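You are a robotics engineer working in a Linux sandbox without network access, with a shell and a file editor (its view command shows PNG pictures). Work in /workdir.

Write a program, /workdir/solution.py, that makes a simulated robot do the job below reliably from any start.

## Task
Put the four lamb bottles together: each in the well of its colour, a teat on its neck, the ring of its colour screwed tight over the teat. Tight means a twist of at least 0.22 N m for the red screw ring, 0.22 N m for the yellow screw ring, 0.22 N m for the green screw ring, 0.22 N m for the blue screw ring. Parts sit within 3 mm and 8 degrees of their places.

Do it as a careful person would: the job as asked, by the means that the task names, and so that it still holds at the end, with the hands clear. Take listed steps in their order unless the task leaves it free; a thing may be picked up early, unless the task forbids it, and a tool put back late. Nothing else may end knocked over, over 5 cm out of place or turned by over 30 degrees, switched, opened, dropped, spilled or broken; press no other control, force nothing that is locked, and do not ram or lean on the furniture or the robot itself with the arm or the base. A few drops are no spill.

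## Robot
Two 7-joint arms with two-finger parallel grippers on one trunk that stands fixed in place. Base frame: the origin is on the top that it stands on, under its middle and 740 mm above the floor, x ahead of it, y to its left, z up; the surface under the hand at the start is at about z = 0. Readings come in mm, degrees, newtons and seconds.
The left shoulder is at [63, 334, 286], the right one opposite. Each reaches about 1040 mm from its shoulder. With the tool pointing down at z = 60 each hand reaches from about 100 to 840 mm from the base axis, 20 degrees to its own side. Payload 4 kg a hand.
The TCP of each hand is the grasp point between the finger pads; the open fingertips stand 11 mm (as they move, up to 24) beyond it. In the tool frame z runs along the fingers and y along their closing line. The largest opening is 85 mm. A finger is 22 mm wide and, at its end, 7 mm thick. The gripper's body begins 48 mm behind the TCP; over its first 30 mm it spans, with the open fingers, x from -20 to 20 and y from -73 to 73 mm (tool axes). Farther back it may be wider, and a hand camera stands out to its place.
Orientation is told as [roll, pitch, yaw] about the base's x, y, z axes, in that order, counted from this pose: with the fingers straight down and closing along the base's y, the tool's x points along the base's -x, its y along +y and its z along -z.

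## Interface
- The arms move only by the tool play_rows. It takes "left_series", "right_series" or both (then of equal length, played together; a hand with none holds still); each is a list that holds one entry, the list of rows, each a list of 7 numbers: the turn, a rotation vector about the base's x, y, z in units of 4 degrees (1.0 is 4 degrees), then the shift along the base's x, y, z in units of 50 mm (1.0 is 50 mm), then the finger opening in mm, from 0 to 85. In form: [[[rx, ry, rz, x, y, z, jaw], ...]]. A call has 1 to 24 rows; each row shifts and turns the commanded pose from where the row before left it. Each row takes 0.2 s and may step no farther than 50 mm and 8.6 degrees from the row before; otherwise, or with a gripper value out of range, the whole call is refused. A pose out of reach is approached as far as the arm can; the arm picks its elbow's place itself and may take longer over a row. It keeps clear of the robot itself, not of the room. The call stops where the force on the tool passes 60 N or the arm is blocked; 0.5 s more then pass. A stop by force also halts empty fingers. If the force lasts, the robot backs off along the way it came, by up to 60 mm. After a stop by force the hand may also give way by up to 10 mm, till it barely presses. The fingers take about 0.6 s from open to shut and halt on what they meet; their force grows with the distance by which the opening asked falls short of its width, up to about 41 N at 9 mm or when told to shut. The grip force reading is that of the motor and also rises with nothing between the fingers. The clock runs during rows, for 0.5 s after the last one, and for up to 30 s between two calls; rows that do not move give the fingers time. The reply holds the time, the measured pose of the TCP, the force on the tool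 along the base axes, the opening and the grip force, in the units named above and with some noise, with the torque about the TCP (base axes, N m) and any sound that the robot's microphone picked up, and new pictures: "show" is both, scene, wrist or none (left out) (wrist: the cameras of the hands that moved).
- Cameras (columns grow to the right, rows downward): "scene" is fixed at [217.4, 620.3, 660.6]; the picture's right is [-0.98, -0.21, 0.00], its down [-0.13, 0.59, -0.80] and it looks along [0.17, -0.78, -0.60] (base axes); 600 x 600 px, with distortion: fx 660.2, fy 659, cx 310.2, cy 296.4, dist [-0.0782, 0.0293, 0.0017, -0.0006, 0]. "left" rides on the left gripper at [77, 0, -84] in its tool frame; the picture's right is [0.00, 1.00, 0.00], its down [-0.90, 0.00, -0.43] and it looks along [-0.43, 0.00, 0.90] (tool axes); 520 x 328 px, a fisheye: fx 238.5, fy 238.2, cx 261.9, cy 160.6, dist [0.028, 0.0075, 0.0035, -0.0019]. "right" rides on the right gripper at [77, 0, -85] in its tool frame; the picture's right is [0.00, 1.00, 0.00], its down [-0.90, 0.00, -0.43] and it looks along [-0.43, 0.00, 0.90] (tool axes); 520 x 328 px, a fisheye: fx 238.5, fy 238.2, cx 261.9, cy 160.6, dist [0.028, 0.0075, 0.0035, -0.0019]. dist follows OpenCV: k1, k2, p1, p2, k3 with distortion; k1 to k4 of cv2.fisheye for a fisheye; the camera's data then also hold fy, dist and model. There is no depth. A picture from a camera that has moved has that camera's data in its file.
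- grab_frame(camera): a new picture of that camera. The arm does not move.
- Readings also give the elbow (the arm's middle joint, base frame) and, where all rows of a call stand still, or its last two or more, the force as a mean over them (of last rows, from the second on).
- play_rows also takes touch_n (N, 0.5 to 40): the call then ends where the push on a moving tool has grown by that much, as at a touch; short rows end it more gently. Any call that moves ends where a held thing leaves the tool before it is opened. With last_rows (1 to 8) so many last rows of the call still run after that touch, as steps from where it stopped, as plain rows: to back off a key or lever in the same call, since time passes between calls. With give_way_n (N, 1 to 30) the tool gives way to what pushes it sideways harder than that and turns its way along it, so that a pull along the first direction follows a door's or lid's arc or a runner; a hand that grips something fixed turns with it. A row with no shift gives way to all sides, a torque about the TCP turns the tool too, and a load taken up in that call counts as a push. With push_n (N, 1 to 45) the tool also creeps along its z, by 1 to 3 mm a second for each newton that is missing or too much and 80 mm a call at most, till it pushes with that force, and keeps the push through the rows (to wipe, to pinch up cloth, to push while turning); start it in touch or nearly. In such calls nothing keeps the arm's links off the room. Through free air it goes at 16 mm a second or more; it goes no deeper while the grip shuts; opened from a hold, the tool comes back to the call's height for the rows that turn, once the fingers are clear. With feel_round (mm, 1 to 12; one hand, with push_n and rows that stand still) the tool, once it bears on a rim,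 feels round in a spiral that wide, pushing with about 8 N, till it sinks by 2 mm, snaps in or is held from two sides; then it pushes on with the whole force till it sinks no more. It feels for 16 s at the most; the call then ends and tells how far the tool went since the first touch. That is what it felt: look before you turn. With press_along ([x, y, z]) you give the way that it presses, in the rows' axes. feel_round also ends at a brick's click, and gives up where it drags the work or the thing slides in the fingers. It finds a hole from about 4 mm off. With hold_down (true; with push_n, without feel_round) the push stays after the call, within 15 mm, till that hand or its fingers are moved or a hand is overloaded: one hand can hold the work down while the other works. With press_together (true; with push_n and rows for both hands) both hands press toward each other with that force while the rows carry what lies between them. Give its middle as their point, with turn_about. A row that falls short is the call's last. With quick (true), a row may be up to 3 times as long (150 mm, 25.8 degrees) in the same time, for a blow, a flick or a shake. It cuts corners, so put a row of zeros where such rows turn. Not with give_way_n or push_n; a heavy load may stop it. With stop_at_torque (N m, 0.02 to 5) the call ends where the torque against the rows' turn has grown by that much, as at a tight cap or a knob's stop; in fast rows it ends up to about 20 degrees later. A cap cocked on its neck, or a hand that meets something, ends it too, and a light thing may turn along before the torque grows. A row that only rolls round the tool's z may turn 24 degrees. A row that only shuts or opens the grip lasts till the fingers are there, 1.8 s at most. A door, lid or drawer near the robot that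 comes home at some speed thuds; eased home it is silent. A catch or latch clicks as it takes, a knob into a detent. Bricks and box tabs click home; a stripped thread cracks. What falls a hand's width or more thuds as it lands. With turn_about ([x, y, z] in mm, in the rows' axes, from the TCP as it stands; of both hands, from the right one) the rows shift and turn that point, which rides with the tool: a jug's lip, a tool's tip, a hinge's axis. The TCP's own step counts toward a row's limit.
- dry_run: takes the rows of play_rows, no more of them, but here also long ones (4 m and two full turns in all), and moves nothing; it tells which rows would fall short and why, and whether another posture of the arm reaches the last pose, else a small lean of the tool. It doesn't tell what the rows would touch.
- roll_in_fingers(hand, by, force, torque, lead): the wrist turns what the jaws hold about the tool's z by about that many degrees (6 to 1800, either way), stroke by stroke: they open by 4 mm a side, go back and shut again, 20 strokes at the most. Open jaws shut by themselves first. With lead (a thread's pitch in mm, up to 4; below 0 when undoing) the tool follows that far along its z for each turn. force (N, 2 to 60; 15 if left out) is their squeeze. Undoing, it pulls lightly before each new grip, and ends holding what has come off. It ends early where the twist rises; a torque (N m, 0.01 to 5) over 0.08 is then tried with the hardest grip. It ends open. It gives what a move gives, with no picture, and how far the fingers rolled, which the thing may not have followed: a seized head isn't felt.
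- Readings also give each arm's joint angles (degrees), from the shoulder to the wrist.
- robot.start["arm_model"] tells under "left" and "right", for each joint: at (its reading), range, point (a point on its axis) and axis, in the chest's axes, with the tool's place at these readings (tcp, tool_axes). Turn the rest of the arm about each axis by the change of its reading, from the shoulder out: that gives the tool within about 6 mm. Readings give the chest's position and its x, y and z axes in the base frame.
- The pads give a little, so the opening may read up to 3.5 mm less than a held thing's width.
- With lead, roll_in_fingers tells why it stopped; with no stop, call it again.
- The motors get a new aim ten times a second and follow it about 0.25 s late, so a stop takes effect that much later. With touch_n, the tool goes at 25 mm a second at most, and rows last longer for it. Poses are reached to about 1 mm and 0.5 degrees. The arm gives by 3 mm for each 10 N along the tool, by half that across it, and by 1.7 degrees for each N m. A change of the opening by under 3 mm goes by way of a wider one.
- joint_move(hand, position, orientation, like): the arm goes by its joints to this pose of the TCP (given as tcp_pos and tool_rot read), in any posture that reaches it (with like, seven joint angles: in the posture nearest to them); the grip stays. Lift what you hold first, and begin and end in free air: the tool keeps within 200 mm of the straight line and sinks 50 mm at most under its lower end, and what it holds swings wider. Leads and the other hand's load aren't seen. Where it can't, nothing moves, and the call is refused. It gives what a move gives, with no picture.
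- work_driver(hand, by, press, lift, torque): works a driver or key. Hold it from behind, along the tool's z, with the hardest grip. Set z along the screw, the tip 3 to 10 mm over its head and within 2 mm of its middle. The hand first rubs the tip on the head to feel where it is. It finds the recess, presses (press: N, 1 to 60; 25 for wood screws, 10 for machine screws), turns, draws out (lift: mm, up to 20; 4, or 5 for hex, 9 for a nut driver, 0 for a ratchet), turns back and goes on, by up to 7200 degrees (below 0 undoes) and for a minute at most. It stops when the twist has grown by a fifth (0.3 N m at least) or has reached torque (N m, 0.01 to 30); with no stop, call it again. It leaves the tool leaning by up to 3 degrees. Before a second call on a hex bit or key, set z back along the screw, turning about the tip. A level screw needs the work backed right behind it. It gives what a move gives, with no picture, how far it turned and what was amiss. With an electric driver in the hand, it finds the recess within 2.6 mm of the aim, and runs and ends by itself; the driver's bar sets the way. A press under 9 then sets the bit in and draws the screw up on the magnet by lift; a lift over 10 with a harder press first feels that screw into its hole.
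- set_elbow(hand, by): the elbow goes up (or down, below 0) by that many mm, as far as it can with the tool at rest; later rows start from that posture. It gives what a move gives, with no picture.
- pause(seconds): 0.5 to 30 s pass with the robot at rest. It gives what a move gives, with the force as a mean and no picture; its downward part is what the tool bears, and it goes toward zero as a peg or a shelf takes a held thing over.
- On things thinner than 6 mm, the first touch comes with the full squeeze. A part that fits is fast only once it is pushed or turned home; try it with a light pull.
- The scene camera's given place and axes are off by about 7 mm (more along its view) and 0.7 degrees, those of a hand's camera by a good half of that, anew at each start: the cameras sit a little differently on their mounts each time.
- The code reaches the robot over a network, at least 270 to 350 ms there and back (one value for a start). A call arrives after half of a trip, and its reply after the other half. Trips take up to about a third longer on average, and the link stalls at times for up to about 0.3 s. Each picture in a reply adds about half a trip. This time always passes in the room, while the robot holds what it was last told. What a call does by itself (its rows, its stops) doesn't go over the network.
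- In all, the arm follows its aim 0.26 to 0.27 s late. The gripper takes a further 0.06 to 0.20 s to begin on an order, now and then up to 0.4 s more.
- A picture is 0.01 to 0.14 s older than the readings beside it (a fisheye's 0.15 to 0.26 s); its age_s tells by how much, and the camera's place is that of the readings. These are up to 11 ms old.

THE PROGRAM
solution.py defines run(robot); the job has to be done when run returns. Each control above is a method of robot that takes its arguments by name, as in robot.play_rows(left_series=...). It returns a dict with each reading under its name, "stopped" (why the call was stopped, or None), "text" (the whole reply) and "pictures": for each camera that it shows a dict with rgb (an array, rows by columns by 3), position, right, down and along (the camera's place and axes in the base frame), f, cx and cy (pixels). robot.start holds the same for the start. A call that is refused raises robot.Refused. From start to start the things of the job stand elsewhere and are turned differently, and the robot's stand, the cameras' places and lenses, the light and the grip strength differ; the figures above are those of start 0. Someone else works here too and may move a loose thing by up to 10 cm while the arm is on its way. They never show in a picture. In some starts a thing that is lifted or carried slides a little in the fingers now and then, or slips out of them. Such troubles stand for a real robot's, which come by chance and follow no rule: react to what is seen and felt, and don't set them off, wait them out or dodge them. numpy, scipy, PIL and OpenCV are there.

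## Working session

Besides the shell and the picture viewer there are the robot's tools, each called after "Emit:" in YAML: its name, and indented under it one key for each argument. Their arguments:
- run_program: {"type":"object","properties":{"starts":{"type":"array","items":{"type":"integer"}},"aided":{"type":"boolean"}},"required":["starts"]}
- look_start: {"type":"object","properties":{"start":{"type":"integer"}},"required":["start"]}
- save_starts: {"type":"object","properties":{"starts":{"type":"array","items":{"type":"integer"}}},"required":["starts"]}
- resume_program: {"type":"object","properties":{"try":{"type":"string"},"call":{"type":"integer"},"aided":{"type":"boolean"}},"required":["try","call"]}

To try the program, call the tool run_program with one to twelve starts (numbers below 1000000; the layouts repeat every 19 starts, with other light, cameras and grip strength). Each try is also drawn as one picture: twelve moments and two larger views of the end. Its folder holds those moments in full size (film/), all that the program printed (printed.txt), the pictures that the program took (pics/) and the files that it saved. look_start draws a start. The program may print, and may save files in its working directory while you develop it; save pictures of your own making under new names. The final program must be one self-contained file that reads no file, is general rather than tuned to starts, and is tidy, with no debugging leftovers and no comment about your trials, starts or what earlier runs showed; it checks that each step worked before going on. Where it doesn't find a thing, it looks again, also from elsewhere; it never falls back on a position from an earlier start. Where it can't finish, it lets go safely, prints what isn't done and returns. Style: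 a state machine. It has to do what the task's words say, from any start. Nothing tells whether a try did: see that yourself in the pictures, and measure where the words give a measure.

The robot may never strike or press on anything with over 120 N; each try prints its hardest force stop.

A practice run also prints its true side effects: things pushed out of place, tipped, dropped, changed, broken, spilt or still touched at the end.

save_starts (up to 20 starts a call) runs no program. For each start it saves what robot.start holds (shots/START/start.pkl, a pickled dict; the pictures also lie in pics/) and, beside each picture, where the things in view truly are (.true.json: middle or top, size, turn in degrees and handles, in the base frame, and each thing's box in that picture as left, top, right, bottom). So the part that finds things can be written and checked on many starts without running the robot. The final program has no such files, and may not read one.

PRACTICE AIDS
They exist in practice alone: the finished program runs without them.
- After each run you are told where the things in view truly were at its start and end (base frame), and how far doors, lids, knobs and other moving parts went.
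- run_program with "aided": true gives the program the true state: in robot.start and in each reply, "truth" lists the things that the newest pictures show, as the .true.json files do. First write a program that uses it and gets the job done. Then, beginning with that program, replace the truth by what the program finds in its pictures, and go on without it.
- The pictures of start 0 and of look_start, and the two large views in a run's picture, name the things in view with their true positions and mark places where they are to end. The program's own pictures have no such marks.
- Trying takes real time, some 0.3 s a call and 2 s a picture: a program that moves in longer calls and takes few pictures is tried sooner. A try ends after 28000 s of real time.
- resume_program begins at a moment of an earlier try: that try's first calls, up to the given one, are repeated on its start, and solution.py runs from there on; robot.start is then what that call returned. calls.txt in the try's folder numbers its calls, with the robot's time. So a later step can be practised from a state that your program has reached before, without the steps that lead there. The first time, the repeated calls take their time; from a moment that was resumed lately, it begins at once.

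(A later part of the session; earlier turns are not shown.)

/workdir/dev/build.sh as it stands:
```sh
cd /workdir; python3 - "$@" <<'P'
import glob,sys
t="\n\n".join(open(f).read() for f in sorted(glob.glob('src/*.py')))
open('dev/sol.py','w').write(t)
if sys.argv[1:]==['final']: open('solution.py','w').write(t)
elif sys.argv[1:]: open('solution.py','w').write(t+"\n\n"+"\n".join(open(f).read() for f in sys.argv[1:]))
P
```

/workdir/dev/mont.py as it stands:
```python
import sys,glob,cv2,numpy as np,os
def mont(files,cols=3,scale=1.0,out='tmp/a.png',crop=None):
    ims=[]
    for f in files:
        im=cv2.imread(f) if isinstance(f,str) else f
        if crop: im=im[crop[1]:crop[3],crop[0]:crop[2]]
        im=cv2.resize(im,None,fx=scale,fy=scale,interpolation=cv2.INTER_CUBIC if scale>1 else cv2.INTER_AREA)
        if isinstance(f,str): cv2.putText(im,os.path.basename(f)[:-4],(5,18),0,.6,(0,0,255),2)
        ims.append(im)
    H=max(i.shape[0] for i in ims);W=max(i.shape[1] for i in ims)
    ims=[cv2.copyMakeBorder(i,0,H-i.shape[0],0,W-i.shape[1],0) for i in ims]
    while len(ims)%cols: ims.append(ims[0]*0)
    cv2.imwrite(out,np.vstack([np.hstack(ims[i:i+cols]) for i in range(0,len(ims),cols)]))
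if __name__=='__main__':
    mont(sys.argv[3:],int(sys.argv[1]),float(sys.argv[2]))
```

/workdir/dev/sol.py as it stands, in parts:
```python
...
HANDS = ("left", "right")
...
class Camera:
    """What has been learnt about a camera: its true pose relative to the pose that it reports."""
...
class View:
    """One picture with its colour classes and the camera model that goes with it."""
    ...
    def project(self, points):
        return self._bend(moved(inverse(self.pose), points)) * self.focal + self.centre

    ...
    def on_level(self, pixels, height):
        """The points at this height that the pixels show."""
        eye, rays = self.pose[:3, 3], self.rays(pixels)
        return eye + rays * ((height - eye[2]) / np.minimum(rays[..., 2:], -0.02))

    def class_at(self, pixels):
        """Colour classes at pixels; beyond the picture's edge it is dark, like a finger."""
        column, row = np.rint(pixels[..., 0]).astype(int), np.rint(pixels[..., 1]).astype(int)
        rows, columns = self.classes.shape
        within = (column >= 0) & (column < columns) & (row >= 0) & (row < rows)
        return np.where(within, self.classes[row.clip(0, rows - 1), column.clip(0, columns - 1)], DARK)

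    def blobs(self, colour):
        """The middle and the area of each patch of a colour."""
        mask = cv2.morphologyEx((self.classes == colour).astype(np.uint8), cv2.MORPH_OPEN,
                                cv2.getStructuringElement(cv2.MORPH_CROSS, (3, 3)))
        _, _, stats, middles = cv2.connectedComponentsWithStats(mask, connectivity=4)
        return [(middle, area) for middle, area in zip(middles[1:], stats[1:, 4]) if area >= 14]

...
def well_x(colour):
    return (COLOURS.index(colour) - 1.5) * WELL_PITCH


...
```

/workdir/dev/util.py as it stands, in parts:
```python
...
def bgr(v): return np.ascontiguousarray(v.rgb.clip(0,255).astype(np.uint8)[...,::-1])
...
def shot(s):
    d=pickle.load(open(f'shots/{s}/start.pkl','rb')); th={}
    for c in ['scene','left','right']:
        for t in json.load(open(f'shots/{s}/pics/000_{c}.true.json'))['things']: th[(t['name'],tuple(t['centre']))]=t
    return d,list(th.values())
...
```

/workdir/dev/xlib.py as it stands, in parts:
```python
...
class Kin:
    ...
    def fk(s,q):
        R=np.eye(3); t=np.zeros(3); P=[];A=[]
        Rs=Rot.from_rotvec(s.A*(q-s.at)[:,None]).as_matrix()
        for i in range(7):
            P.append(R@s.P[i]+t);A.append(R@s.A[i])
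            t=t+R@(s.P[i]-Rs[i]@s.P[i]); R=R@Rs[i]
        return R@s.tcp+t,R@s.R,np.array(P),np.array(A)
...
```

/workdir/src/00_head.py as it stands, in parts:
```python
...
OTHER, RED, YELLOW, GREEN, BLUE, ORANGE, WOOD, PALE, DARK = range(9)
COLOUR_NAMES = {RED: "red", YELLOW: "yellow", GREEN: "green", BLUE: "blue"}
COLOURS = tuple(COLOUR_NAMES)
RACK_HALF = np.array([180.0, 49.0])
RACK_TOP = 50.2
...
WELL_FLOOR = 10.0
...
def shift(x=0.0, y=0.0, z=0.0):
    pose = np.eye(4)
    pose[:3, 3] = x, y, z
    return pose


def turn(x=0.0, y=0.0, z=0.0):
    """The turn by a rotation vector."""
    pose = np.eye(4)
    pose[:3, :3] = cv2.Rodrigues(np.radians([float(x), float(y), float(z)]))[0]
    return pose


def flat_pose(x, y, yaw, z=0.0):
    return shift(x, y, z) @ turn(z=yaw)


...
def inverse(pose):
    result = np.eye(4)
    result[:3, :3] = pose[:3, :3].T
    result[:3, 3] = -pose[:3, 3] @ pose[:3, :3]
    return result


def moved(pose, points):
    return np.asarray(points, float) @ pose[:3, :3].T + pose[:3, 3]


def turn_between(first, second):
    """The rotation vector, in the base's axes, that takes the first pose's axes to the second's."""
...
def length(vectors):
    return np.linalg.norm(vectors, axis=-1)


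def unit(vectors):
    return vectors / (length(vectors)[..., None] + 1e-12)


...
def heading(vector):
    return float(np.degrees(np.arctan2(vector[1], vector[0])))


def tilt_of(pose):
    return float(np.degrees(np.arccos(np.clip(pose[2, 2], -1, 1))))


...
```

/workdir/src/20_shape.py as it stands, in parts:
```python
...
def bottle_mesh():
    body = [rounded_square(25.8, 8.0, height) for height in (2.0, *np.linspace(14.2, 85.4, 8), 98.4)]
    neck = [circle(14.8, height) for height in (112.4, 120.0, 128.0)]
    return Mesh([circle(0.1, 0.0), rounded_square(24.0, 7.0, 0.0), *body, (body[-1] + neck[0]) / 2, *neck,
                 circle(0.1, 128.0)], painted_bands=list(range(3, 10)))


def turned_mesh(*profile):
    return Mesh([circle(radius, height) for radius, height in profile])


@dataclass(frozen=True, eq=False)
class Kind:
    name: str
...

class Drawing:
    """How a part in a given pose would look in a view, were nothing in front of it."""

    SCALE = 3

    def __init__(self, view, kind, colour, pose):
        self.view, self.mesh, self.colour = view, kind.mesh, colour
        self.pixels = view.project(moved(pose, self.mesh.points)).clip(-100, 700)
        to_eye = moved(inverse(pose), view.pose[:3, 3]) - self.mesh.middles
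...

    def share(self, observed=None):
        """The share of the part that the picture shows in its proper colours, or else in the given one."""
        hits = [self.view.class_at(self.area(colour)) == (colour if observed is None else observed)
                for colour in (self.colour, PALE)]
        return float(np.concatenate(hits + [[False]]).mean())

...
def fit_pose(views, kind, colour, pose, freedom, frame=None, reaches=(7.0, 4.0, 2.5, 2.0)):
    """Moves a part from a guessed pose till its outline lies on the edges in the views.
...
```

View /workdir/tmp/a.png

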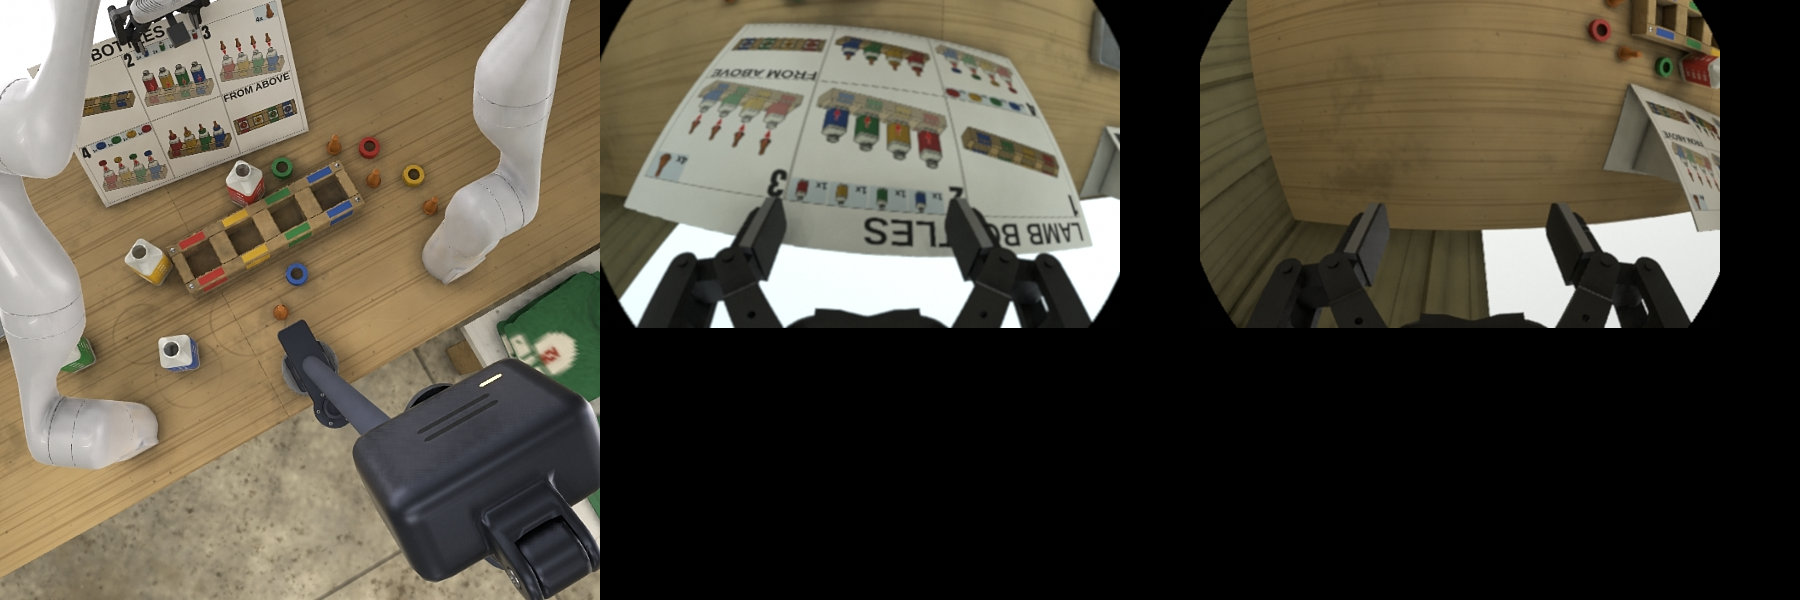

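```bash
cd /workdir && cat > dev/t8.py <<'E'
from util import *
R=pickle.load(open('tmp/racks.pkl','rb'))
d,th=shot(6); v=View(d['pictures']['right'],Camera('r')); inv=inverse(flat_pose(250,-53,-90))
for px in [(48,10),(60,120),(95,218),(280,230),(420,222)]: print(px,moved(inv,v.on_level(np.array(px,float),0)))
ims=[]
for s,c in[(5,'scene'),(14,'scene'),(16,'scene'),(8,'scene'),(18,'scene'),(17,'scene')]:
    d,th=shot(s); v=View(d['pictures'][c],Camera('r')); im=bgr(v); rk=R[s][2]
    t=[t for t in th if 'leaflet' in t['name']][0]; T=flat_pose(*t['centre'][:2],t['yaw'])
    def line(T,pts,c):
        P=np.concatenate([np.linspace(a,b,20) for a,b in zip(pts,pts[1:])]); cv2.polylines(im,[v.project(moved(T,P)).round().astype(np.int32)],False,c,1)
    line(T,[(-210,-96,0),(210,-96,0),(210,57,265),(-210,57,265),(-210,-96,0),(-210,96,0),(210,96,0),(210,-96,0)],(255,0,255))
    line(rk,[(-900,-330,0),(950,-330,0),(950,480,0),(-900,480,0),(-900,-330,0)],(255,255,0))
    ims.append(im)
mont(ims,3,.9)
E
python3 dev/t8.py
```

```text
(48, 10) [944.58 -14.07   0.  ]
(60, 120) [957.82 232.58   0.  ]
(95, 218) [950.23 507.97   0.  ]
(280, 230) [455.89 514.43   0.  ]
(420, 222) [ 73.72 518.19   0.  ]
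```

View /workdir/tmp/a.png

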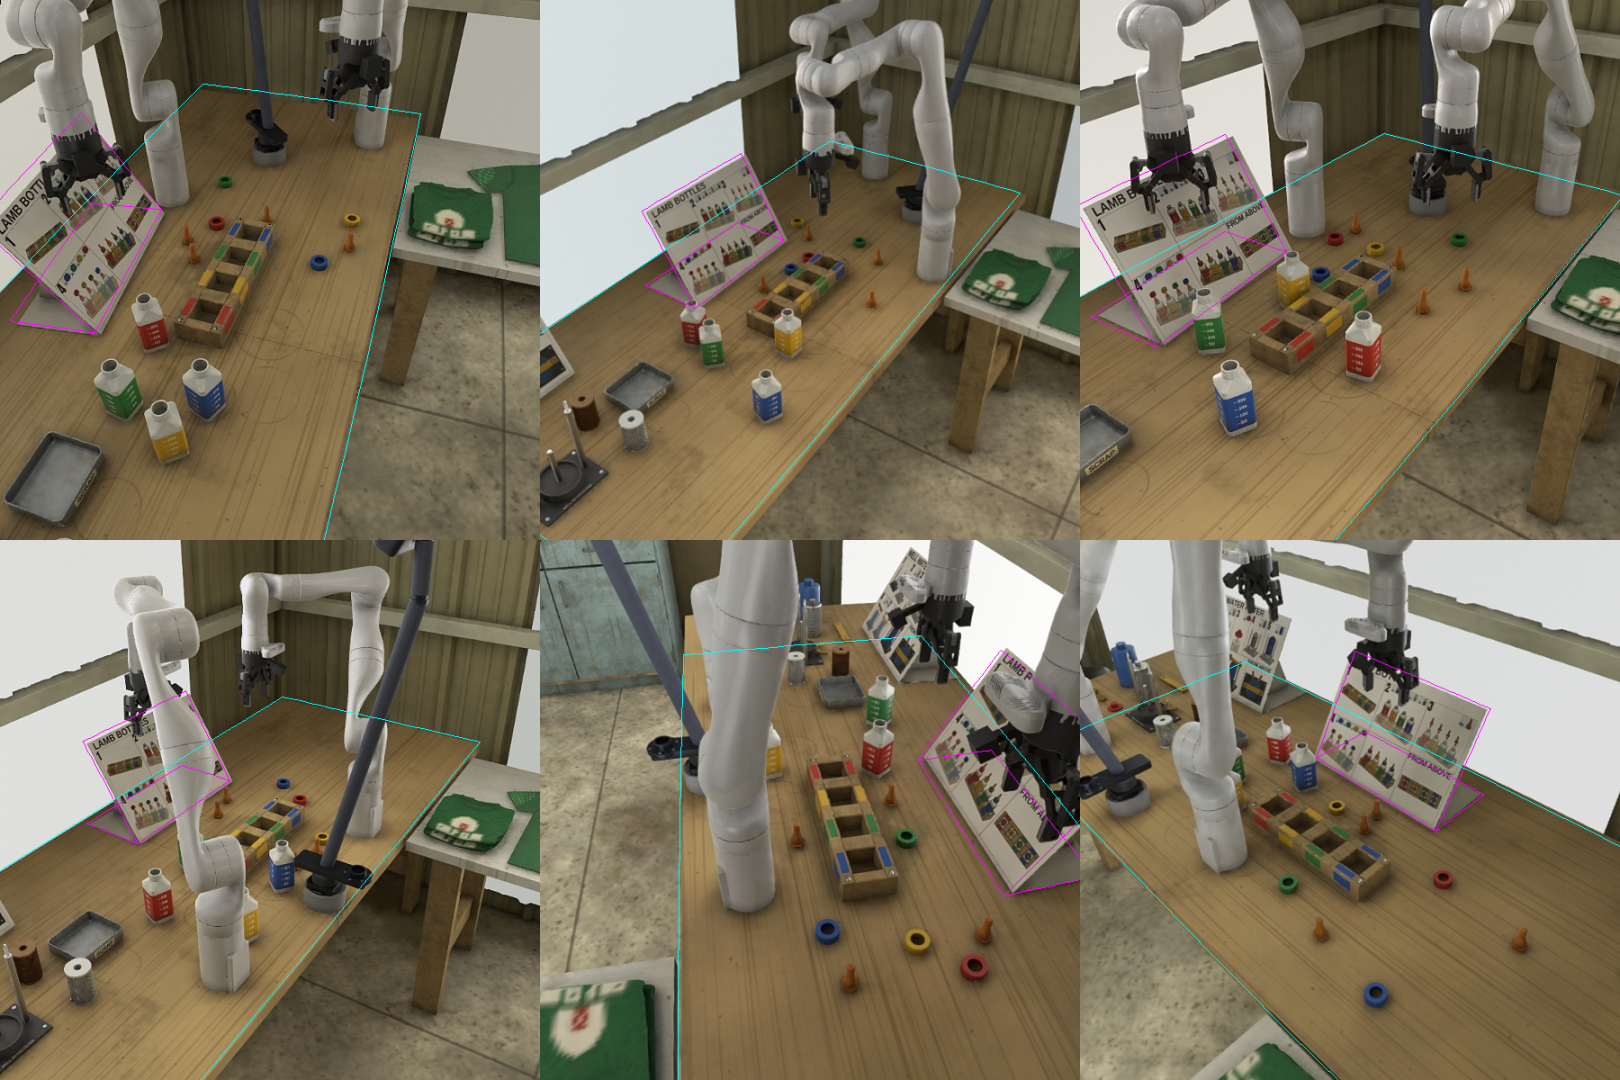

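```bash
cd /workdir && cat > dev/t9.py <<'E'
from util import *
from xlib import Kin
for s in (0,5):
  d,th=shot(s)
  for h in HANDS:
    k=Kin(d['arm_model'][h],np.array(d['chest position']))
    t,R,P,A=k.fk(np.zeros(7)); print(h,t,R.round(2).tolist()); print(np.c_[P,A].round(1)); print(d['arm_model'][h]['range'])
print([k for k in d if not k.startswith(('left_','right_'))]); 
log=pickle.load(open('runs/006_start4/log.pkl','rb'))
for n,k,r in log[1:]:
    if 'left_tcp_pos' in r: print(n,{a:(b if 'series' not in a else (len(b[0]),np.round(b[0][0],2).tolist())) for a,b in k.items()},r['clock'],r['left_tcp_pos'],r['left_tool_rot'],r['left_force'],r['left_moment'],r['left_opening'],r['left_gripper_force'],np.round(r['left_joint angles']),r['stopped'])
print({k:v for k,v in log[-2][2].items() if k not in('pictures','text','truth')})
E
python3 dev/t9.py
```

```text
left [  59.96  328.6  1330.47] [[-1.0, -0.0, 0.0], [0.0, -1.0, -0.0], [0.0, -0.0, 1.0]]
[[  60.   330.   157.5    0.     0.    -1. ]
 [  60.   335.4  285.8    0.     1.     0. ]
 [  60.   341.8  496.2    0.     0.     1. ]
 [  60.   335.4  706.6    0.     1.    -0. ]
 [  60.   329.   915.     0.     0.     1. ]
 [  60.   328.8 1021.     0.     1.     0. ]
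 [  60.   328.7 1188.4    0.    -0.     1. ]]
[[-175.0, 175.0], [-126.0, 126.0], [-175.0, 175.0], [2.0, 145.0], [-175.0, 175.0], [-117.0, 117.0], [-175.0, 175.0]]
right [  59.86 -328.73 1330.39] [[-1.0, -0.0, 0.0], [0.0, -1.0, -0.0], [0.0, -0.0, 1.0]]
[[  60.  -330.   157.5    0.     0.     1. ]
 [  60.1 -335.3  285.8    0.     1.     0. ]
 [  60.  -341.8  496.2    0.    -0.    -1. ]
 [  60.  -335.4  706.5    0.     1.     0. ]
 [  59.9 -329.   915.     0.    -0.    -1. ]
 [  59.9 -328.8 1020.9    0.     1.     0. ]
 [  59.9 -328.7 1188.4   -0.     0.    -1. ]]
[[-175.0, 175.0], [-126.0, 126.0], [-175.0, 175.0], [2.0, 145.0], [-175.0, 175.0], [-117.0, 117.0], [-175.0, 175.0]]
left [  60.    328.76 1330.2 ] [[-1.0, 0.0, -0.0], [-0.0, -1.0, 0.0], [-0.0, 0.0, 1.0]]
[[  60.1  330.   157.3    0.     0.    -1. ]
 [  60.1  335.4  285.6   -0.     1.     0. ]
 [  60.1  341.7  496.    -0.    -0.     1. ]
 [  60.1  335.4  706.4    0.     1.    -0. ]
 [  60.1  329.   914.8   -0.     0.     1. ]
 [  60.   328.9 1020.7    0.     1.    -0. ]
 [  60.   328.7 1188.1   -0.     0.     1. ]]
[[-175.0, 175.0], [-126.0, 126.0], [-175.0, 175.0], [2.0, 145.0], [-175.0, 175.0], [-117.0, 117.0], [-175.0, 175.0]]
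right [  60.19 -328.62 1330.24] [[-1.0, 0.0, 0.0], [-0.0, -1.0, 0.0], [0.0, 0.0, 1.0]]
[[  60.1 -330.   157.3    0.     0.     1. ]
 [  60.2 -335.4  285.6   -0.     1.     0. ]
 [  60.1 -341.7  496.    -0.    -0.    -1. ]
 [  60.1 -335.4  706.3   -0.     1.     0. ]
 [  60.1 -329.   914.8   -0.     0.    -1. ]
 [  60.1 -328.8 1020.7   -0.     1.    -0. ]
 [  60.2 -328.6 1188.2   -0.    -0.    -1. ]]
[[-175.0, 175.0], [-126.0, 126.0], [-175.0, 175.0], [2.0, 145.0], [-175.0, 175.0], [-117.0, 117.0], [-175.0, 175.0]]
['stopped', 'text', 'clock', 'chest position', 'chest axes', 'pictures', 'arm_model']
roll_in_fingers {'hand': 'left', 'by': 900, 'force': 15, 'torque': 0.3, 'lead': 3} 258.3 [266.3, -60.3, 156.5] [0.6, 0.0, 60.8] [0.0, -0.5, -0.2] [-0.01, -0.01, 0.02] 60.4 0.0 [ 41.  32. -31.  99.  19.  55.  40.] the twist at the wrist rose to the torque asked for
play_rows {'left_series': (10, [-0.02, -0.01, -1.9, -0.0, 0.0, -0.01, 50.0])} 261.5 [264.7, -60.8, 151.5] [0.2, 0.0, -0.3] [0.6, -0.6, 0.4] [0.0, -0.02, -0.02] 50.6 0.0 [ 32.  36. -47. 100.  31.  58.  90.] None
play_rows {'left_series': (18, [-0.0, -0.0, 1.88, 0.0, 0.0, 0.0, 50.0])} 265.9 [265.5, -60.4, 151.8] [0.1, 0.1, 120.0] [0.1, 0.1, -0.3] [-0.05, 0.0, 0.02] 50.6 0.1 [ 52.  29. -15. 101.   9.  52. -10.] None
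play_rows {'left_series': (4, [0.0, 0.0, 0.0, 0.0, 0.0, 0.0, 0.0])} 267.9 [265.6, -60.4, 151.8] [0.0, 0.1, 120.0] [1.1, -0.3, 0.0] [0.01, -0.03, 0.01] 40.6 21.7 [ 52.  29. -15. 101.   9.  52. -11.] None
play_rows {'left_series': (4, [0.0, 0.0, -0.75, 0.0, 0.0, 0.0, 0.0])} 269.5 [265.4, -60.5, 151.9] [0.0, 0.0, 117.1] [-1.2, -0.8, 0.2] [-0.01, 0.01, 0.0] 40.6 21.9 [ 51.  29. -16. 101.  10.  52.  -8.] None
play_rows {'left_series': (4, [0.0, 0.0, -0.75, 0.0, 0.0, 0.0, 0.0])} 271.6 [265.1, -60.7, 151.9] [0.0, 0.1, 114.7] [-0.8, -0.9, -0.3] [-0.03, -0.05, 0.27] 40.6 21.7 [ 51.  29. -16. 101.  10.  52.  -6.] None
play_rows {'left_series': (4, [0.0, 0.0, -0.75, 0.0, 0.0, 0.0, 0.0])} 273.2 [265.0, -60.6, 151.8] [0.0, 0.1, 111.5] [-0.3, -0.4, 0.4] [-0.02, 0.0, 0.27] 40.6 22.1 [ 50.  29. -17. 101.  11.  52.  -4.] None
play_rows {'left_series': (4, [0.0, 0.0, -0.75, 0.0, 0.0, 0.0, 0.0])} 274.8 [265.0, -60.7, 151.8] [0.0, 0.1, 108.3] [-0.1, -0.3, 0.9] [0.0, 0.0, 0.2] 40.6 21.7 [ 50.  29. -18. 101.  11.  52.  -1.] None
play_rows {'left_series': (4, [0.0, 0.0, -0.75, 0.0, 0.0, 0.0, 0.0])} 276.8 [265.0, -60.7, 151.9] [-0.1, 0.1, 105.2] [-0.1, -1.0, 0.7] [0.02, -0.02, 0.17] 40.3 21.9 [ 49.  29. -19. 101.  12.  52.   2.] None
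play_rows {'left_series': (4, [0.0, 0.0, -0.75, 0.0, 0.0, 0.0, 0.0])} 278.5 [265.0, -60.7, 151.9] [-0.1, 0.1, 102.1] [-1.0, -0.7, -0.1] [-0.02, -0.01, 0.07] 40.1 22.3 [ 48.  29. -20. 101.  12.  52.   4.] None
play_rows {'left_series': (4, [0.0, 0.0, -0.75, 0.0, 0.0, 0.0, 0.0])} 280.1 [265.1, -60.7, 151.9] [-0.1, 0.2, 99.7] [-0.2, 0.6, -0.3] [0.01, -0.03, 0.31] 39.7 21.8 [ 48.  30. -20. 101.  13.  52.   6.] None
play_rows {'left_series': (4, [0.0, 0.0, -0.75, 0.0, 0.0, 0.0, 0.0])} 282.1 [265.1, -60.7, 151.9] [-0.1, 0.2, 97.0] [0.3, 0.2, 0.8] [-0.03, -0.01, 0.45] 39.7 22.1 [ 48.  30. -21. 101.  13.  52.   9.] None
play_rows {'left_series': (4, [0.0, 0.0, -0.75, 0.0, 0.0, 0.0, 0.0])} 283.7 [265.1, -60.8, 151.9] [-0.1, 0.2, 93.8] [-0.1, -1.0, 0.0] [-0.04, -0.03, 0.36] 39.8 21.4 [ 47.  30. -22. 101.  14.  52.  12.] None
play_rows {'left_series': (4, [0.0, 0.0, -0.75, 0.0, 0.0, 0.0, 0.0])} 285.4 [265.1, -60.7, 151.9] [-0.1, 0.2, 90.8] [-0.6, 0.5, -0.2] [-0.01, 0.01, 0.38] 40.5 22.0 [ 46.  30. -23. 101.  14.  52.  14.] None
play_rows {'left_series': (4, [0.0, 0.0, -0.75, 0.0, 0.0, 0.0, 0.0])} 287.4 [265.1, -60.8, 151.9] [-0.1, 0.2, 87.8] [-0.7, -0.6, -0.2] [-0.02, -0.02, 0.34] 40.8 21.5 [ 46.  30. -24. 101.  15.  52.  17.] None
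play_rows {'left_series': (4, [0.0, 0.0, -0.75, 0.0, 0.0, 0.0, 0.0])} 289.0 [265.1, -60.8, 151.8] [-0.1, 0.3, 84.7] [-0.2, 0.3, -0.4] [0.0, -0.01, 0.31] 40.8 21.1 [ 45.  30. -24. 101.  15.  52.  19.] None
play_rows {'left_series': (4, [0.0, 0.0, -0.75, 0.0, 0.0, 0.0, 0.0])} 290.6 [265.2, -60.7, 151.8] [-0.1, 0.3, 81.6] [-1.3, 0.2, 0.4] [-0.01, 0.0, 0.26] 40.8 22.4 [ 45.  30. -25. 101.  16.  52.  22.] None
play_rows {'left_series': (4, [0.0, 0.0, -0.75, 0.0, 0.0, 0.0, 0.0])} 292.9 [265.1, -60.9, 151.8] [-0.1, 0.3, 78.5] [-0.3, -0.5, 0.1] [-0.03, -0.01, 0.25] 40.8 22.0 [ 44.  30. -26. 101.  16.  52.  24.] None
play_rows {'left_series': (5, [0.0, 0.0, -1.25, 0.0, 0.0, 0.0, 0.0])} 295.1 [265.2, -60.8, 152.0] [-0.2, 0.0, 68.2] [0.6, -1.1, 2.5] [-0.03, 0.12, 0.11] 40.1 21.8 [ 43.  31. -29. 100.  18.  53.  33.] None
play_rows {'left_series': (5, [0.0, 0.0, -1.25, 0.0, 0.0, 0.0, 0.0])} 296.9 [265.2, -60.9, 152.0] [-0.2, 0.0, 58.8] [1.1, 0.3, 0.7] [-0.02, -0.03, 0.31] 40.5 22.0 [ 41.  32. -31. 100.  20.  54.  41.] None
play_rows {'left_series': (5, [0.0, 0.0, -1.25, 0.0, 0.0, 0.0, 0.0])} 298.8 [265.1, -60.8, 152.2] [-0.3, 0.1, 48.6] [-1.1, -1.9, 0.8] [-0.07, -0.01, 0.14] 40.6 21.9 [ 39.  32. -34. 100.  22.  54.  49.] None
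play_rows {'left_series': (5, [0.0, 0.0, -1.25, 0.0, 0.0, 0.0, 0.0])} 300.6 [265.5, -60.5, 152.3] [-0.2, -0.1, 38.0] [1.5, 1.4, 3.1] [0.08, 0.03, 0.09] 40.1 22.0 [ 38.  33. -37. 100.  24.  55.  58.] None
play_rows {'left_series': (5, [0.0, 0.0, -1.25, 0.0, 0.0, 0.0, 0.0])} 302.4 [265.3, -60.6, 152.2] [-0.2, -0.1, 28.7] [-0.2, 0.4, -0.4] [0.02, 0.02, 0.37] 40.3 21.9 [ 36.  34. -39. 100.  26.  55.  66.] None
play_rows {'left_series': (5, [0.0, 0.0, -1.25, 0.0, 0.0, 0.0, 0.0])} 304.2 [265.0, -60.6, 152.3] [-0.4, -0.1, 18.8] [0.4, -3.3, 0.1] [-0.1, -0.03, 0.15] 40.7 22.1 [ 34.  34. -42. 100.  27.  56.  74.] None
play_rows {'left_series': (5, [0.0, 0.0, -1.25, 0.0, 0.0, 0.0, 0.0])} 306.0 [265.0, -60.5, 152.3] [-0.3, 0.0, 8.3] [0.1, -1.1, 2.4] [-0.04, 0.0, 0.04] 40.1 22.1 [ 33.  36. -45. 100.  29.  57.  83.] None
play_rows {'left_series': (5, [0.0, 0.0, -1.25, 0.0, 0.0, 0.0, 0.0])} 307.8 [265.0, -60.6, 152.2] [-0.4, 0.0, -1.3] [0.8, -2.0, 0.2] [-0.05, -0.04, 0.36] 40.5 21.5 [ 31.  36. -48. 100.  31.  57.  91.] None
play_rows {'left_series': (4, [0.0, 0.0, 0.0, 0.0, 0.0, 0.0, 60.0])} 310.1 [265.0, -60.6, 152.2] [-0.4, 0.0, -1.9] [-0.6, 0.1, -0.4] [0.03, -0.01, 0.03] 60.3 0.0 [ 31.  36. -48. 100.  31.  57.  91.] None
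play_rows {'left_series': (3, [0.0, 0.0, 0.0, 0.0, 0.0, 0.47, 60.0])} 311.5 [265.2, -60.0, 221.6] [-0.5, -0.1, -1.8] [0.8, 0.4, 0.2] [-0.01, 0.05, 0.01] 59.7 0.0 [ 29.  31. -52.  94.  26.  67.  96.] None
{'stopped': None, 'clock': 310.1, 'left_tcp_pos': [265.0, -60.6, 152.2], 'left_tool_rot': [-0.4, 0.0, -1.9], 'left_force': [-0.6, 0.1, -0.4], 'left_mean force': [0.15, -0.47, 0.01], 'left_moment': [0.03, -0.01, 0.03], 'left_opening': 60.3, 'left_gripper_force': 0.0, 'left_joint angles': [31.3, 36.4, -47.7, 100.1, 31.3, 57.3, 91.1], 'left_elbow': [274.0, 209.4, 625.5], 'right_tcp_pos': [290.4, -269.4, 200.8], 'right_tool_rot': [0.1, -50.0, 90.0], 'right_force': [0.1, 0.3, 0.3], 'right_mean force': [0.17, 0.05, 0.21], 'right_moment': [0.0, -0.03, 0.0], 'right_opening': 85.2, 'right_gripper_force': 0.1, 'right_joint angles': [-37.8, 20.6, -0.2, 132.4, -40.5, 68.9, -22.7], 'right_elbow': [171.3, -421.9, 678.6], "left joints allow a turn about the tool's z of": [110.0, -340.0], 'chest position': [-0.2, -0.2, 285.9], 'chest axes': [[1.0, 0.0, 0.0], [0.0, 1.0, 0.0], [0.0, 0.0, 1.0]]}
```

```bash
cd /workdir && python3 - <<'E'
p='/workdir/src/20_shape.py'; t=open(p).read()
a=t.index('@dataclass(frozen=True, eq=False)\nclass Kind'); b=t.index('class Drawing')
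t=t[:a]+'''@dataclass(frozen=True)
class Hold:
    """Where the fingers take a part."""
    width: float
    height: float           # of the point on the part's axis that lies between the pads
    inset: float            # of that point from the fingertips
    lowest: float           # height on the part that the fingertips stay above
    opening: float          # of the fingers as they come and go


@dataclass(frozen=True, eq=False)
class Kind:
    name: str
    mesh: Mesh
    blocks: tuple           # (half width, corner radius, bottom, top) of boxes that enclose it
    resting_tilts: tuple    # of its axis, in the ways that it can rest on the bench
    upright_hold: Hold
    fallen_hold: Hold
    seat_height: float      # of its foot, once it is put in its place
    entry_height: float     # of its foot, just before the fit gets close
    seat_slack: float       # how much higher than the seat it may be let go

    @property
    def height(self):
        return self.blocks[-1][3]


BOTTLE = Kind("bottle", bottle_mesh(), blocks=((26, 8, 0, 105), (15, 15, 105, 128)), resting_tilts=(0, 90),
              upright_hold=Hold(52, 83, 15, 50, 76), fallen_hold=Hold(52, 76, 15, 40, 76),
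              seat_height=WELL_FLOOR, entry_height=RACK_TOP + 6, seat_slack=8.0)
TEAT = Kind("teat", turned_mesh((0.1, 0), (10.5, 0), (10.5, 6), (15, 6), (15, 8.4), (10.3, 8.4), (10.3, 15), (10.3, 21),
                                (8.2, 27), (6, 32.5), (6, 39), (6, 46), (6, 52.4), (4, 54.4), (0.1, 54.4)),
            blocks=((15, 15, 0, 24), (8, 8, 24, 54.4)), resting_tilts=(0, 101),
            upright_hold=Hold(12, 43, 11, 32, 38), fallen_hold=Hold(20.6, 18, 6, 9.5, 44),
            seat_height=132.0, entry_height=143.0, seat_slack=3.0)
RING = Kind("ring", turned_mesh((12, 14.6), (15.6, 14.6), (15.6, 0), (20.4, 0), (20.4, 8), (20.4, 16.4), (19.4, 17.4),
                                (12, 17.4), (12, 14.6)),
            blocks=((20.4, 20.4, 0, 17.4),), resting_tilts=(0, 90, 180),
            upright_hold=Hold(40.3, 9.5, 7.5, 2, 58), fallen_hold=Hold(40.3, 8.7, 7.5, -20, 58),
            seat_height=135.0, entry_height=148.0, seat_slack=7.5)
KINDS = (BOTTLE, TEAT, RING)
TIGHT_RING_HEIGHT = 126.0


'''+t[b:]
open(p,'w').write(t)
E
cat > src/40_workplace.py <<'E'
# ---------------------------------------------------------------------------------------------
# The workplace: what stands where
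# ---------------------------------------------------------------------------------------------

# In the rack's frame: the part of the bench that belongs to this job, and the room for the arms.
BENCH_LOW, BENCH_HIGH = np.array([-600.0, -340.0]), np.array([800.0, 480.0])
ROOM_HIGH = np.array([900.0, 480.0])
CLUTTER_TOP = 290.0

LEAFLET_HALF_WIDTH = 210.0
LEAFLET_LENGTH = 306.0
LEAFLET_LEAN = 30.0


@dataclass
class Solid:
    """A box with rounded upright edges, and the margin that the arms keep from it."""
    middle: np.ndarray
    half: tuple
    corner: float = 0.0
    margin: float = 0.0

    def distance(self, points):
        x, y, z = np.moveaxis(abs(moved(inverse(self.middle), points)) - self.half, -1, 0)
        side = np.hypot(np.maximum(x + self.corner, 0), np.maximum(y + self.corner, 0)) - self.corner
        side += np.minimum(np.maximum(x, y) + self.corner, 0)
        return np.hypot(np.maximum(side, 0), np.maximum(z, 0)) + np.minimum(np.maximum(side, z), 0)


def rod(start, end, radius, margin):
    way = np.subtract(end, start)
    slope = np.degrees(np.arccos(unit(way)[2]))
    middle = shift(*(start + way / 2)) @ turn(z=heading(way)) @ turn(y=slope)
    return Solid(middle, (radius, radius, length(way) / 2), radius, margin)


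def in_sight(eyes, points, solids):
    """Whether the straight lines from the eyes to the points miss all the solids."""
    lines = np.linspace(*np.broadcast_arrays(points, eyes), 70)
    return np.all([solid.distance(lines).min(axis=0) > 0 for solid in solids], axis=0)


def flat_poses(places):
    """The poses for rows of x, y and yaw."""
    poses = np.tile(np.eye(4), (len(places), 1, 1))
    poses[:, :3, :3] = Rotation.from_euler("z", places[:, 2], degrees=True).as_matrix()
    poses[:, :2, 3] = places[:, :2]
    return poses


def grid(*ranges):
    return np.stack(np.meshgrid(*ranges, indexing="ij"), -1).reshape(-1, len(ranges)).astype(float)


def find_leaflets(views, rack):
    """The poses of the lower edges of the white panels that lean behind the rack."""
    bottom = [(x, 0, 0, 0, 0, -1) for x in np.linspace(-0.9, 0.9, 8) * LEAFLET_HALF_WIDTH]
    sides = [(side * LEAFLET_HALF_WIDTH, 0, z, side, 0, 0) for side in (-1, 1) for z in (30, 80, 140, 200)]
    border, outward = np.split(np.array(bottom + sides), 2, axis=1)

    def scores(places, gap):
        samples = moved(turn(x=-LEAFLET_LEAN), np.r_[border - gap * outward, border + gap * outward])
        points = moved(rack @ flat_poses(places), samples)
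        total = 0
        for view in views:
            inside, outside = np.split(view.class_at(view.project(points)), 2, axis=1)
            total = total + ((inside == PALE) & (outside == WOOD)).sum(axis=1) - (inside == WOOD).sum(axis=1)
        return total

    places = grid(np.arange(-1100, 400, 25), np.arange(110, 400, 25), np.arange(-18, 19, 6))
    rough, leaflets = scores(places, 22.0), []
    while len(leaflets) < 2 and rough.max() >= 6:
        best = places[rough.argmax()]
        for gap in (12.0, 6.0):
            nearby = best + grid(*[np.arange(-3, 4)] * 3) * [gap / 2, gap / 2, gap / 8]
            fine = scores(nearby, gap)
            best = nearby[fine == fine.max()].mean(axis=0)
        leaflets.append(rack @ flat_pose(*best))
        rough[abs(places[:, 0] - best[0]) < 2 * LEAFLET_HALF_WIDTH] = 0
    return leaflets


@dataclass(eq=False)
class Part:
    kind: Kind
    colour: int
    pose: np.ndarray
    view: View = None       # the one that the pose was taken from

    @property
    def name(self):
        return f"{COLOUR_NAMES.get(self.colour, 'rubber')} {self.kind.name}"

    @property
    def middle(self):
        return moved(self.pose, [0, 0, self.kind.height / 2])

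    @property
    def heights(self):
        """Those of its lowest and of its highest point."""
        heights = moved(self.pose, self.kind.mesh.points)[:, 2]
        return heights.min(), heights.max()

    @property
    def upright(self):
        return tilt_of(self.pose) < 20

    @property
    def hold(self):
        return self.kind.upright_hold if self.upright else self.kind.fallen_hold

    def solids(self):
        return [Solid(self.pose @ shift(z=(low + high) / 2), (half, half, (high - low) / 2), corner, 3.0)
                for half, corner, low, high in self.kind.blocks]

    def drawn(self, view):
        return Drawing(view, self.kind, self.colour, self.pose)

    def range_in(self, view):
        return float(length(view.pose[:3, 3] - self.middle))

    def refitted(self, view):
        """The same part, slid and turned on what it rests on till it fits the view."""
        yaw_freedom = 15 if self.kind is BOTTLE or 20 < tilt_of(self.pose) < 160 else 0
        pose = fit_pose([view], self.kind, self.colour, self.pose, [10, 10, 0, 0, 0, yaw_freedom])
        return Part(self.kind, self.colour, pose, view)


def resting_guesses(view, kind, colour, tilt, pixel, area, level):
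    """Parts that rest at a level with this tilt and would show as a patch of this place and size."""
    if 0 < tilt < 180:
        yaws = range(0, 360, 30)
    else:
        yaws = (0, 22, 45, 67) if kind is BOTTLE else (0,)
    for yaw in yaws:
        part = Part(kind, colour, turn(z=yaw) @ turn(y=tilt) @ shift(z=-kind.height / 2))
        anchor = view.on_level(pixel, level - part.heights[0])
        part.pose = shift(*anchor) @ part.pose
        patch = part.drawn(view).area(colour)
        if 0.4 * len(patch) < area < 2.0 * len(patch):
            part.pose = shift(*(anchor - view.on_level(patch.mean(axis=0), anchor[2]))) @ part.pose
            yield part


def explain_patch(view, kind, colour, pixel, area, level):
    """The part that fits a patch of colour best, or None if none fits well."""
    best, best_quality = None, 0.4
    for tilt in kind.resting_tilts:
        guesses = sorted(resting_guesses(view, kind, colour, tilt, pixel, area, level),
                         key=lambda guess: guess.drawn(view).share())
        for guess in guesses[-2:]:
            part = guess.refitted(view)
            quality = part.drawn(view).quality() - (0.08 if tilt else 0.0)
            if quality > best_quality:
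                best, best_quality = part, quality
        if best_quality > 0.72:
            break
    return best


class Workplace:
    """All that is known about the bench; every view brings it up to date."""

    def __init__(self):
        self.rack = None
        self.leaflets = []
        self.loose = []
        self.seated = {}        # by kind and the colour of the well
        self.tight = set()      # colours of the wells
        self.unsearched = np.zeros((0, 3))

    def seat(self, kind, well):
        height = TIGHT_RING_HEIGHT if kind is RING and well in self.tight else kind.seat_height
        return self.rack @ shift(well_x(well), 0, height)

    def vacancies(self, kind):
        """The wells that are ready for a part of this kind."""
        return [well for well in COLOURS if sum((other, well) in self.seated for other in KINDS) == KINDS.index(kind)]

    def wells_for(self, part):
        return [well for well in self.vacancies(part.kind) if part.colour in (well, ORANGE)]

    def lacks(self, kind):
        """Whether a part of this kind is wanted that has not been found."""
        colours = [part.colour for part in self.loose if part.kind is kind]
        wells = self.vacancies(kind)
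        return len(colours) < len(wells) or kind is not TEAT and not set(wells) <= set(colours)

    def loose_top(self):
        """How high a part may stand that is still about, wherever it has been moved to."""
        about = [kind.height for kind in KINDS if any((kind, well) not in self.seated for well in COLOURS)]
        return max(about, default=0.0)

    def on_bench(self, point):
        place = moved(inverse(self.rack), point)[:2]
        return bool(np.all((place > BENCH_LOW) & (place < BENCH_HIGH)))

    def fixtures(self):
        """The solids of all but the loose parts."""
        if self.rack is None:
            return []
        far = 2000.0
        solids = [Solid(self.rack, (*RACK_HALF, RACK_TOP), margin=2.0),
                  Solid(self.rack @ shift(x=BENCH_LOW[0] - far), (far, far, CLUTTER_TOP)),
                  Solid(self.rack @ shift(x=ROOM_HIGH[0] + far), (far, far, far)),
                  Solid(self.rack @ shift(y=ROOM_HIGH[1] + far), (far, far, far))]
        for leaflet in self.leaflets:
            solids.append(Solid(leaflet @ turn(x=-LEAFLET_LEAN) @ shift(0, 80, LEAFLET_LENGTH / 2),
                                (LEAFLET_HALF_WIDTH, 80, LEAFLET_LENGTH / 2), margin=10.0))
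        return solids + [solid for part in self.seated.values() for solid in part.solids()]

    def start_search(self, near):
        """Has the whole bench looked over anew, beginning at a point."""
        spots = moved(self.rack, grid(*map(np.arange, BENCH_LOW + 30, BENCH_HIGH, (60, 60)), [15]))
        spots = spots[np.min([solid.distance(spots) for solid in self.fixtures()], axis=0) > 5]
        self.unsearched = spots[np.argsort(length(spots - near))]

    def take_in(self, view, robot_solids):
        """Checks the known parts against a view, and adds those that it shows anew."""
        blinds = self.fixtures() + robot_solids
        self.loose = [part for part in self.loose if self._follow(part, view, blinds)]
        for colour in (*COLOURS, ORANGE):
            for pixel, area in view.blobs(colour):
                self._discover(view, colour, pixel, area, blinds)
        spots, eye = self.unsearched, view.pose[:3, 3]
        around = spots[:, None] + grid((-35, 35), (-35, 35), [0])
        covered = (view.class_at(view.project(around)) != DARK).all(axis=1) & (length(spots - eye) < 560)
        self.unsearched = spots[~(covered & in_sight(eye, spots, blinds))]

    def _follow(self, part, view, blinds):
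        """Takes a part's pose from the view if that shows it better; False if the part is gone."""
        drawing = part.drawn(view)
        if drawing.share() > 0.2:
            fitted = part.refitted(view)
            if fitted.drawn(view).quality() > 0.3:
                if part.range_in(view) < max(260.0, part.range_in(part.view)):
                    part.pose, part.view = fitted.pose, view
                return True
        return not (part.range_in(view) < 560 and drawing.share(WOOD) > 0.6
                    and in_sight(view.pose[:3, 3], part.middle, blinds))

    def _discover(self, view, colour, pixel, area, blinds):
        if any(part.colour == colour and part.drawn(view).covers(pixel) for part in self.loose):
            return
        for kind in (TEAT,) if colour == ORANGE else (BOTTLE, RING):
            anchor = view.on_level(pixel, kind.height / 2)
            if (kind, colour) in self.seated or not self.on_bench(anchor):
                continue
            if in_sight(view.pose[:3, 3], anchor, blinds):
                part = explain_patch(view, kind, colour, pixel, area, 0.0)
                if part is not None:
                    self._add(part)

    def _add(self, part):
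        """Of two sightings in one place, the one from nearer by is kept."""
        rivals = [other for other in self.loose if other.colour == part.colour
                  and length(other.middle - part.middle) < 0.05 * max(other.range_in(other.view),
                                                                     part.range_in(part.view), 450)]
        if all(part.range_in(part.view) < other.range_in(other.view) for other in rivals):
            self.loose = [other for other in self.loose if other not in rivals] + [part]
E
python3 - <<'E'
p='/workdir/src/00_head.py'; t=open(p).read()
t=t.replace('''def moved(pose, points):
    return np.asarray(points, float) @ pose[:3, :3].T + pose[:3, 3]
''','''def moved(pose, points):
    """Points moved by a pose; with a stack of poses, a stack of point sets."""
    origin = pose[:3, 3] if pose.ndim == 2 else pose[:, None, :3, 3]
    return np.asarray(points, float) @ pose[..., :3, :3].swapaxes(-1, -2) + origin
''')
open(p,'w').write(t)
p='/workdir/src/20_shape.py'; t=open(p).read()
t=t.replace('''    def share(self, observed=None):''','''    def covers(self, pixel):
        """Whether the pixel lies within the part's bounding box."""
        return bool(np.all((pixel >= self.pixels.min(axis=0)) & (pixel <= self.pixels.max(axis=0))))

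    def share(self, observed=None):''')
open(p,'w').write(t)
E
sh dev/build.sh; cat > dev/t10.py <<'E'
from util import *
R=pickle.load(open('tmp/racks.pkl','rb'))
for s in range(19):
    d,th=shot(s); rk=R[s][2]; t0=time.time()
    V=[View(d['pictures'][c],Camera(c)) for c in('left','right','scene')]
    W=Workplace(); W.rack=rk; W.leaflets=find_leaflets(V[:2],rk); t1=time.time()
    t=[t for t in th if 'leaflet' in t['name']][0]; T=flat_pose(*t['centre'][:2],t['yaw'])@shift(y=-96)
    f=lambda A:np.r_[A[:2,3],heading(A[:,0])].round()
    for v in V: W.take_in(v,[])
    out=[]
    for p in W.loose:
        c=[(length(p.middle-t['centre']),t) for t in th if t['name'].replace('screw ','')==p.name]
        e=min([a for a,b in c],default=999)
        if e>25 or not p.upright: out.append('%s %s %d tilt %d %s'%(p.name,p.middle.round(),e,tilt_of(p.pose),p.view.camera.name))
    print(s,'%.1f %.1f'%(t1-t0,time.time()-t1),[f(inverse(T)@l) for l in W.leaflets[:1]],[f(inverse(rk)@l) for l in W.leaflets[1:]],len(W.loose),out)
E
python3 dev/t10.py
```

```text
0 0.1 1.6 [array([-0.,  1.,  1.])] [array([-749.,  291.,    1.])] 12 ['green ring [331. 200.  20.] 625 tilt 90 left', 'green ring [ 144. -414.    9.] 25 tilt 0 scene']
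1 0.1 1.3 [array([ 4., -0.,  0.])] [array([-746.,  286.,    0.])] 11 []
2 0.1 1.2 [array([-6.,  2., -1.])] [array([-741.,  295.,    0.])] 11 []
3 0.1 1.5 [array([5., 1., 1.])] [array([-765.,  291.,    0.])] 11 ['red ring [238. 210.   9.] 717 tilt 0 right']
4 0.1 1.6 [array([ 3., -3.,  0.])] [array([-754.,  285.,    1.])] 11 ['green ring [504. 215.  20.] 589 tilt 90 left', 'rubber teat [ 284. -363.   11.] 35 tilt 101 left']
5 0.1 1.6 [array([-1., -3., -0.])] [array([-741.,  291.,    2.])] 12 ['green ring [  99. -180.    9.] 30 tilt 0 scene']
6 0.1 1.5 [array([11.,  3., -1.])] [] 9 ['yellow ring [ 241. -331.    9.] 28 tilt 0 scene', 'yellow bottle [315. 188.  64.] 28 tilt 0 scene', 'blue ring [176. -39.   9.] 28 tilt 0 scene', 'rubber teat [ 269. -258.   27.] 27 tilt 0 scene', 'rubber teat [ 170. -326.   27.] 28 tilt 0 scene', 'rubber teat [128.  22.  27.] 27 tilt 0 scene']
7 0.1 1.5 [array([ 2., -0.,  0.])] [array([-750.,  275.,    1.])] 12 []
8 0.1 1.4 [array([1., 2., 0.])] [array([-752.,  280.,    1.])] 8 ['red ring [ 281. -365.   20.] 11 tilt 90 left', 'yellow ring [ 75. 194.  20.] 417 tilt 90 scene']
9 0.1 1.8 [array([3., 0., 0.])] [array([-753.,  285.,    2.])] 11 []
10 0.1 1.2 [array([-116.,    7.,   -3.])] [array([-753.,  304.,   -0.])] 10 []
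11 0.1 1.2 [array([-6., -2.,  1.])] [array([-753.,  279.,    0.])] 8 []
12 0.1 1.7 [array([ 4., -1.,  0.])] [array([-752.,  258.,    0.])] 12 ['red ring [ 354. -440.   20.] 15 tilt 90 left', 'blue ring [370.  17.   9.] 713 tilt 0 right', 'rubber teat [  94. -624.   27.] 30 tilt 0 scene']
13 0.1 1.7 [array([-3.,  0., -0.])] [array([-746.,  283.,    0.])] 11 []
14 0.1 1.8 [array([ 1.,  3., -0.])] [array([-755.,  297.,    0.])] 13 ['yellow ring [527. 591.  20.] 626 tilt 90 left']
15 0.1 1.8 [array([ 3.,  2., -1.])] [array([-743.,  291.,    2.])] 12 ['blue ring [264. 234.  20.] 454 tilt 90 left']
16 0.1 1.9 [array([-40.,  13.,  -6.])] [array([-759.,  285.,    1.])] 13 ['red ring [ 615. -287.   20.] 479 tilt 90 left', 'green ring [ 481. -559.   20.] 652 tilt 90 right']
17 0.1 1.6 [array([ 3.,  7., -0.])] [array([-757.,  300.,    1.])] 12 ['yellow ring [ 196. -189.   20.] 253 tilt 90 scene']
18 0.1 1.4 [array([ 7., -6.,  0.])] [] 10 []
```

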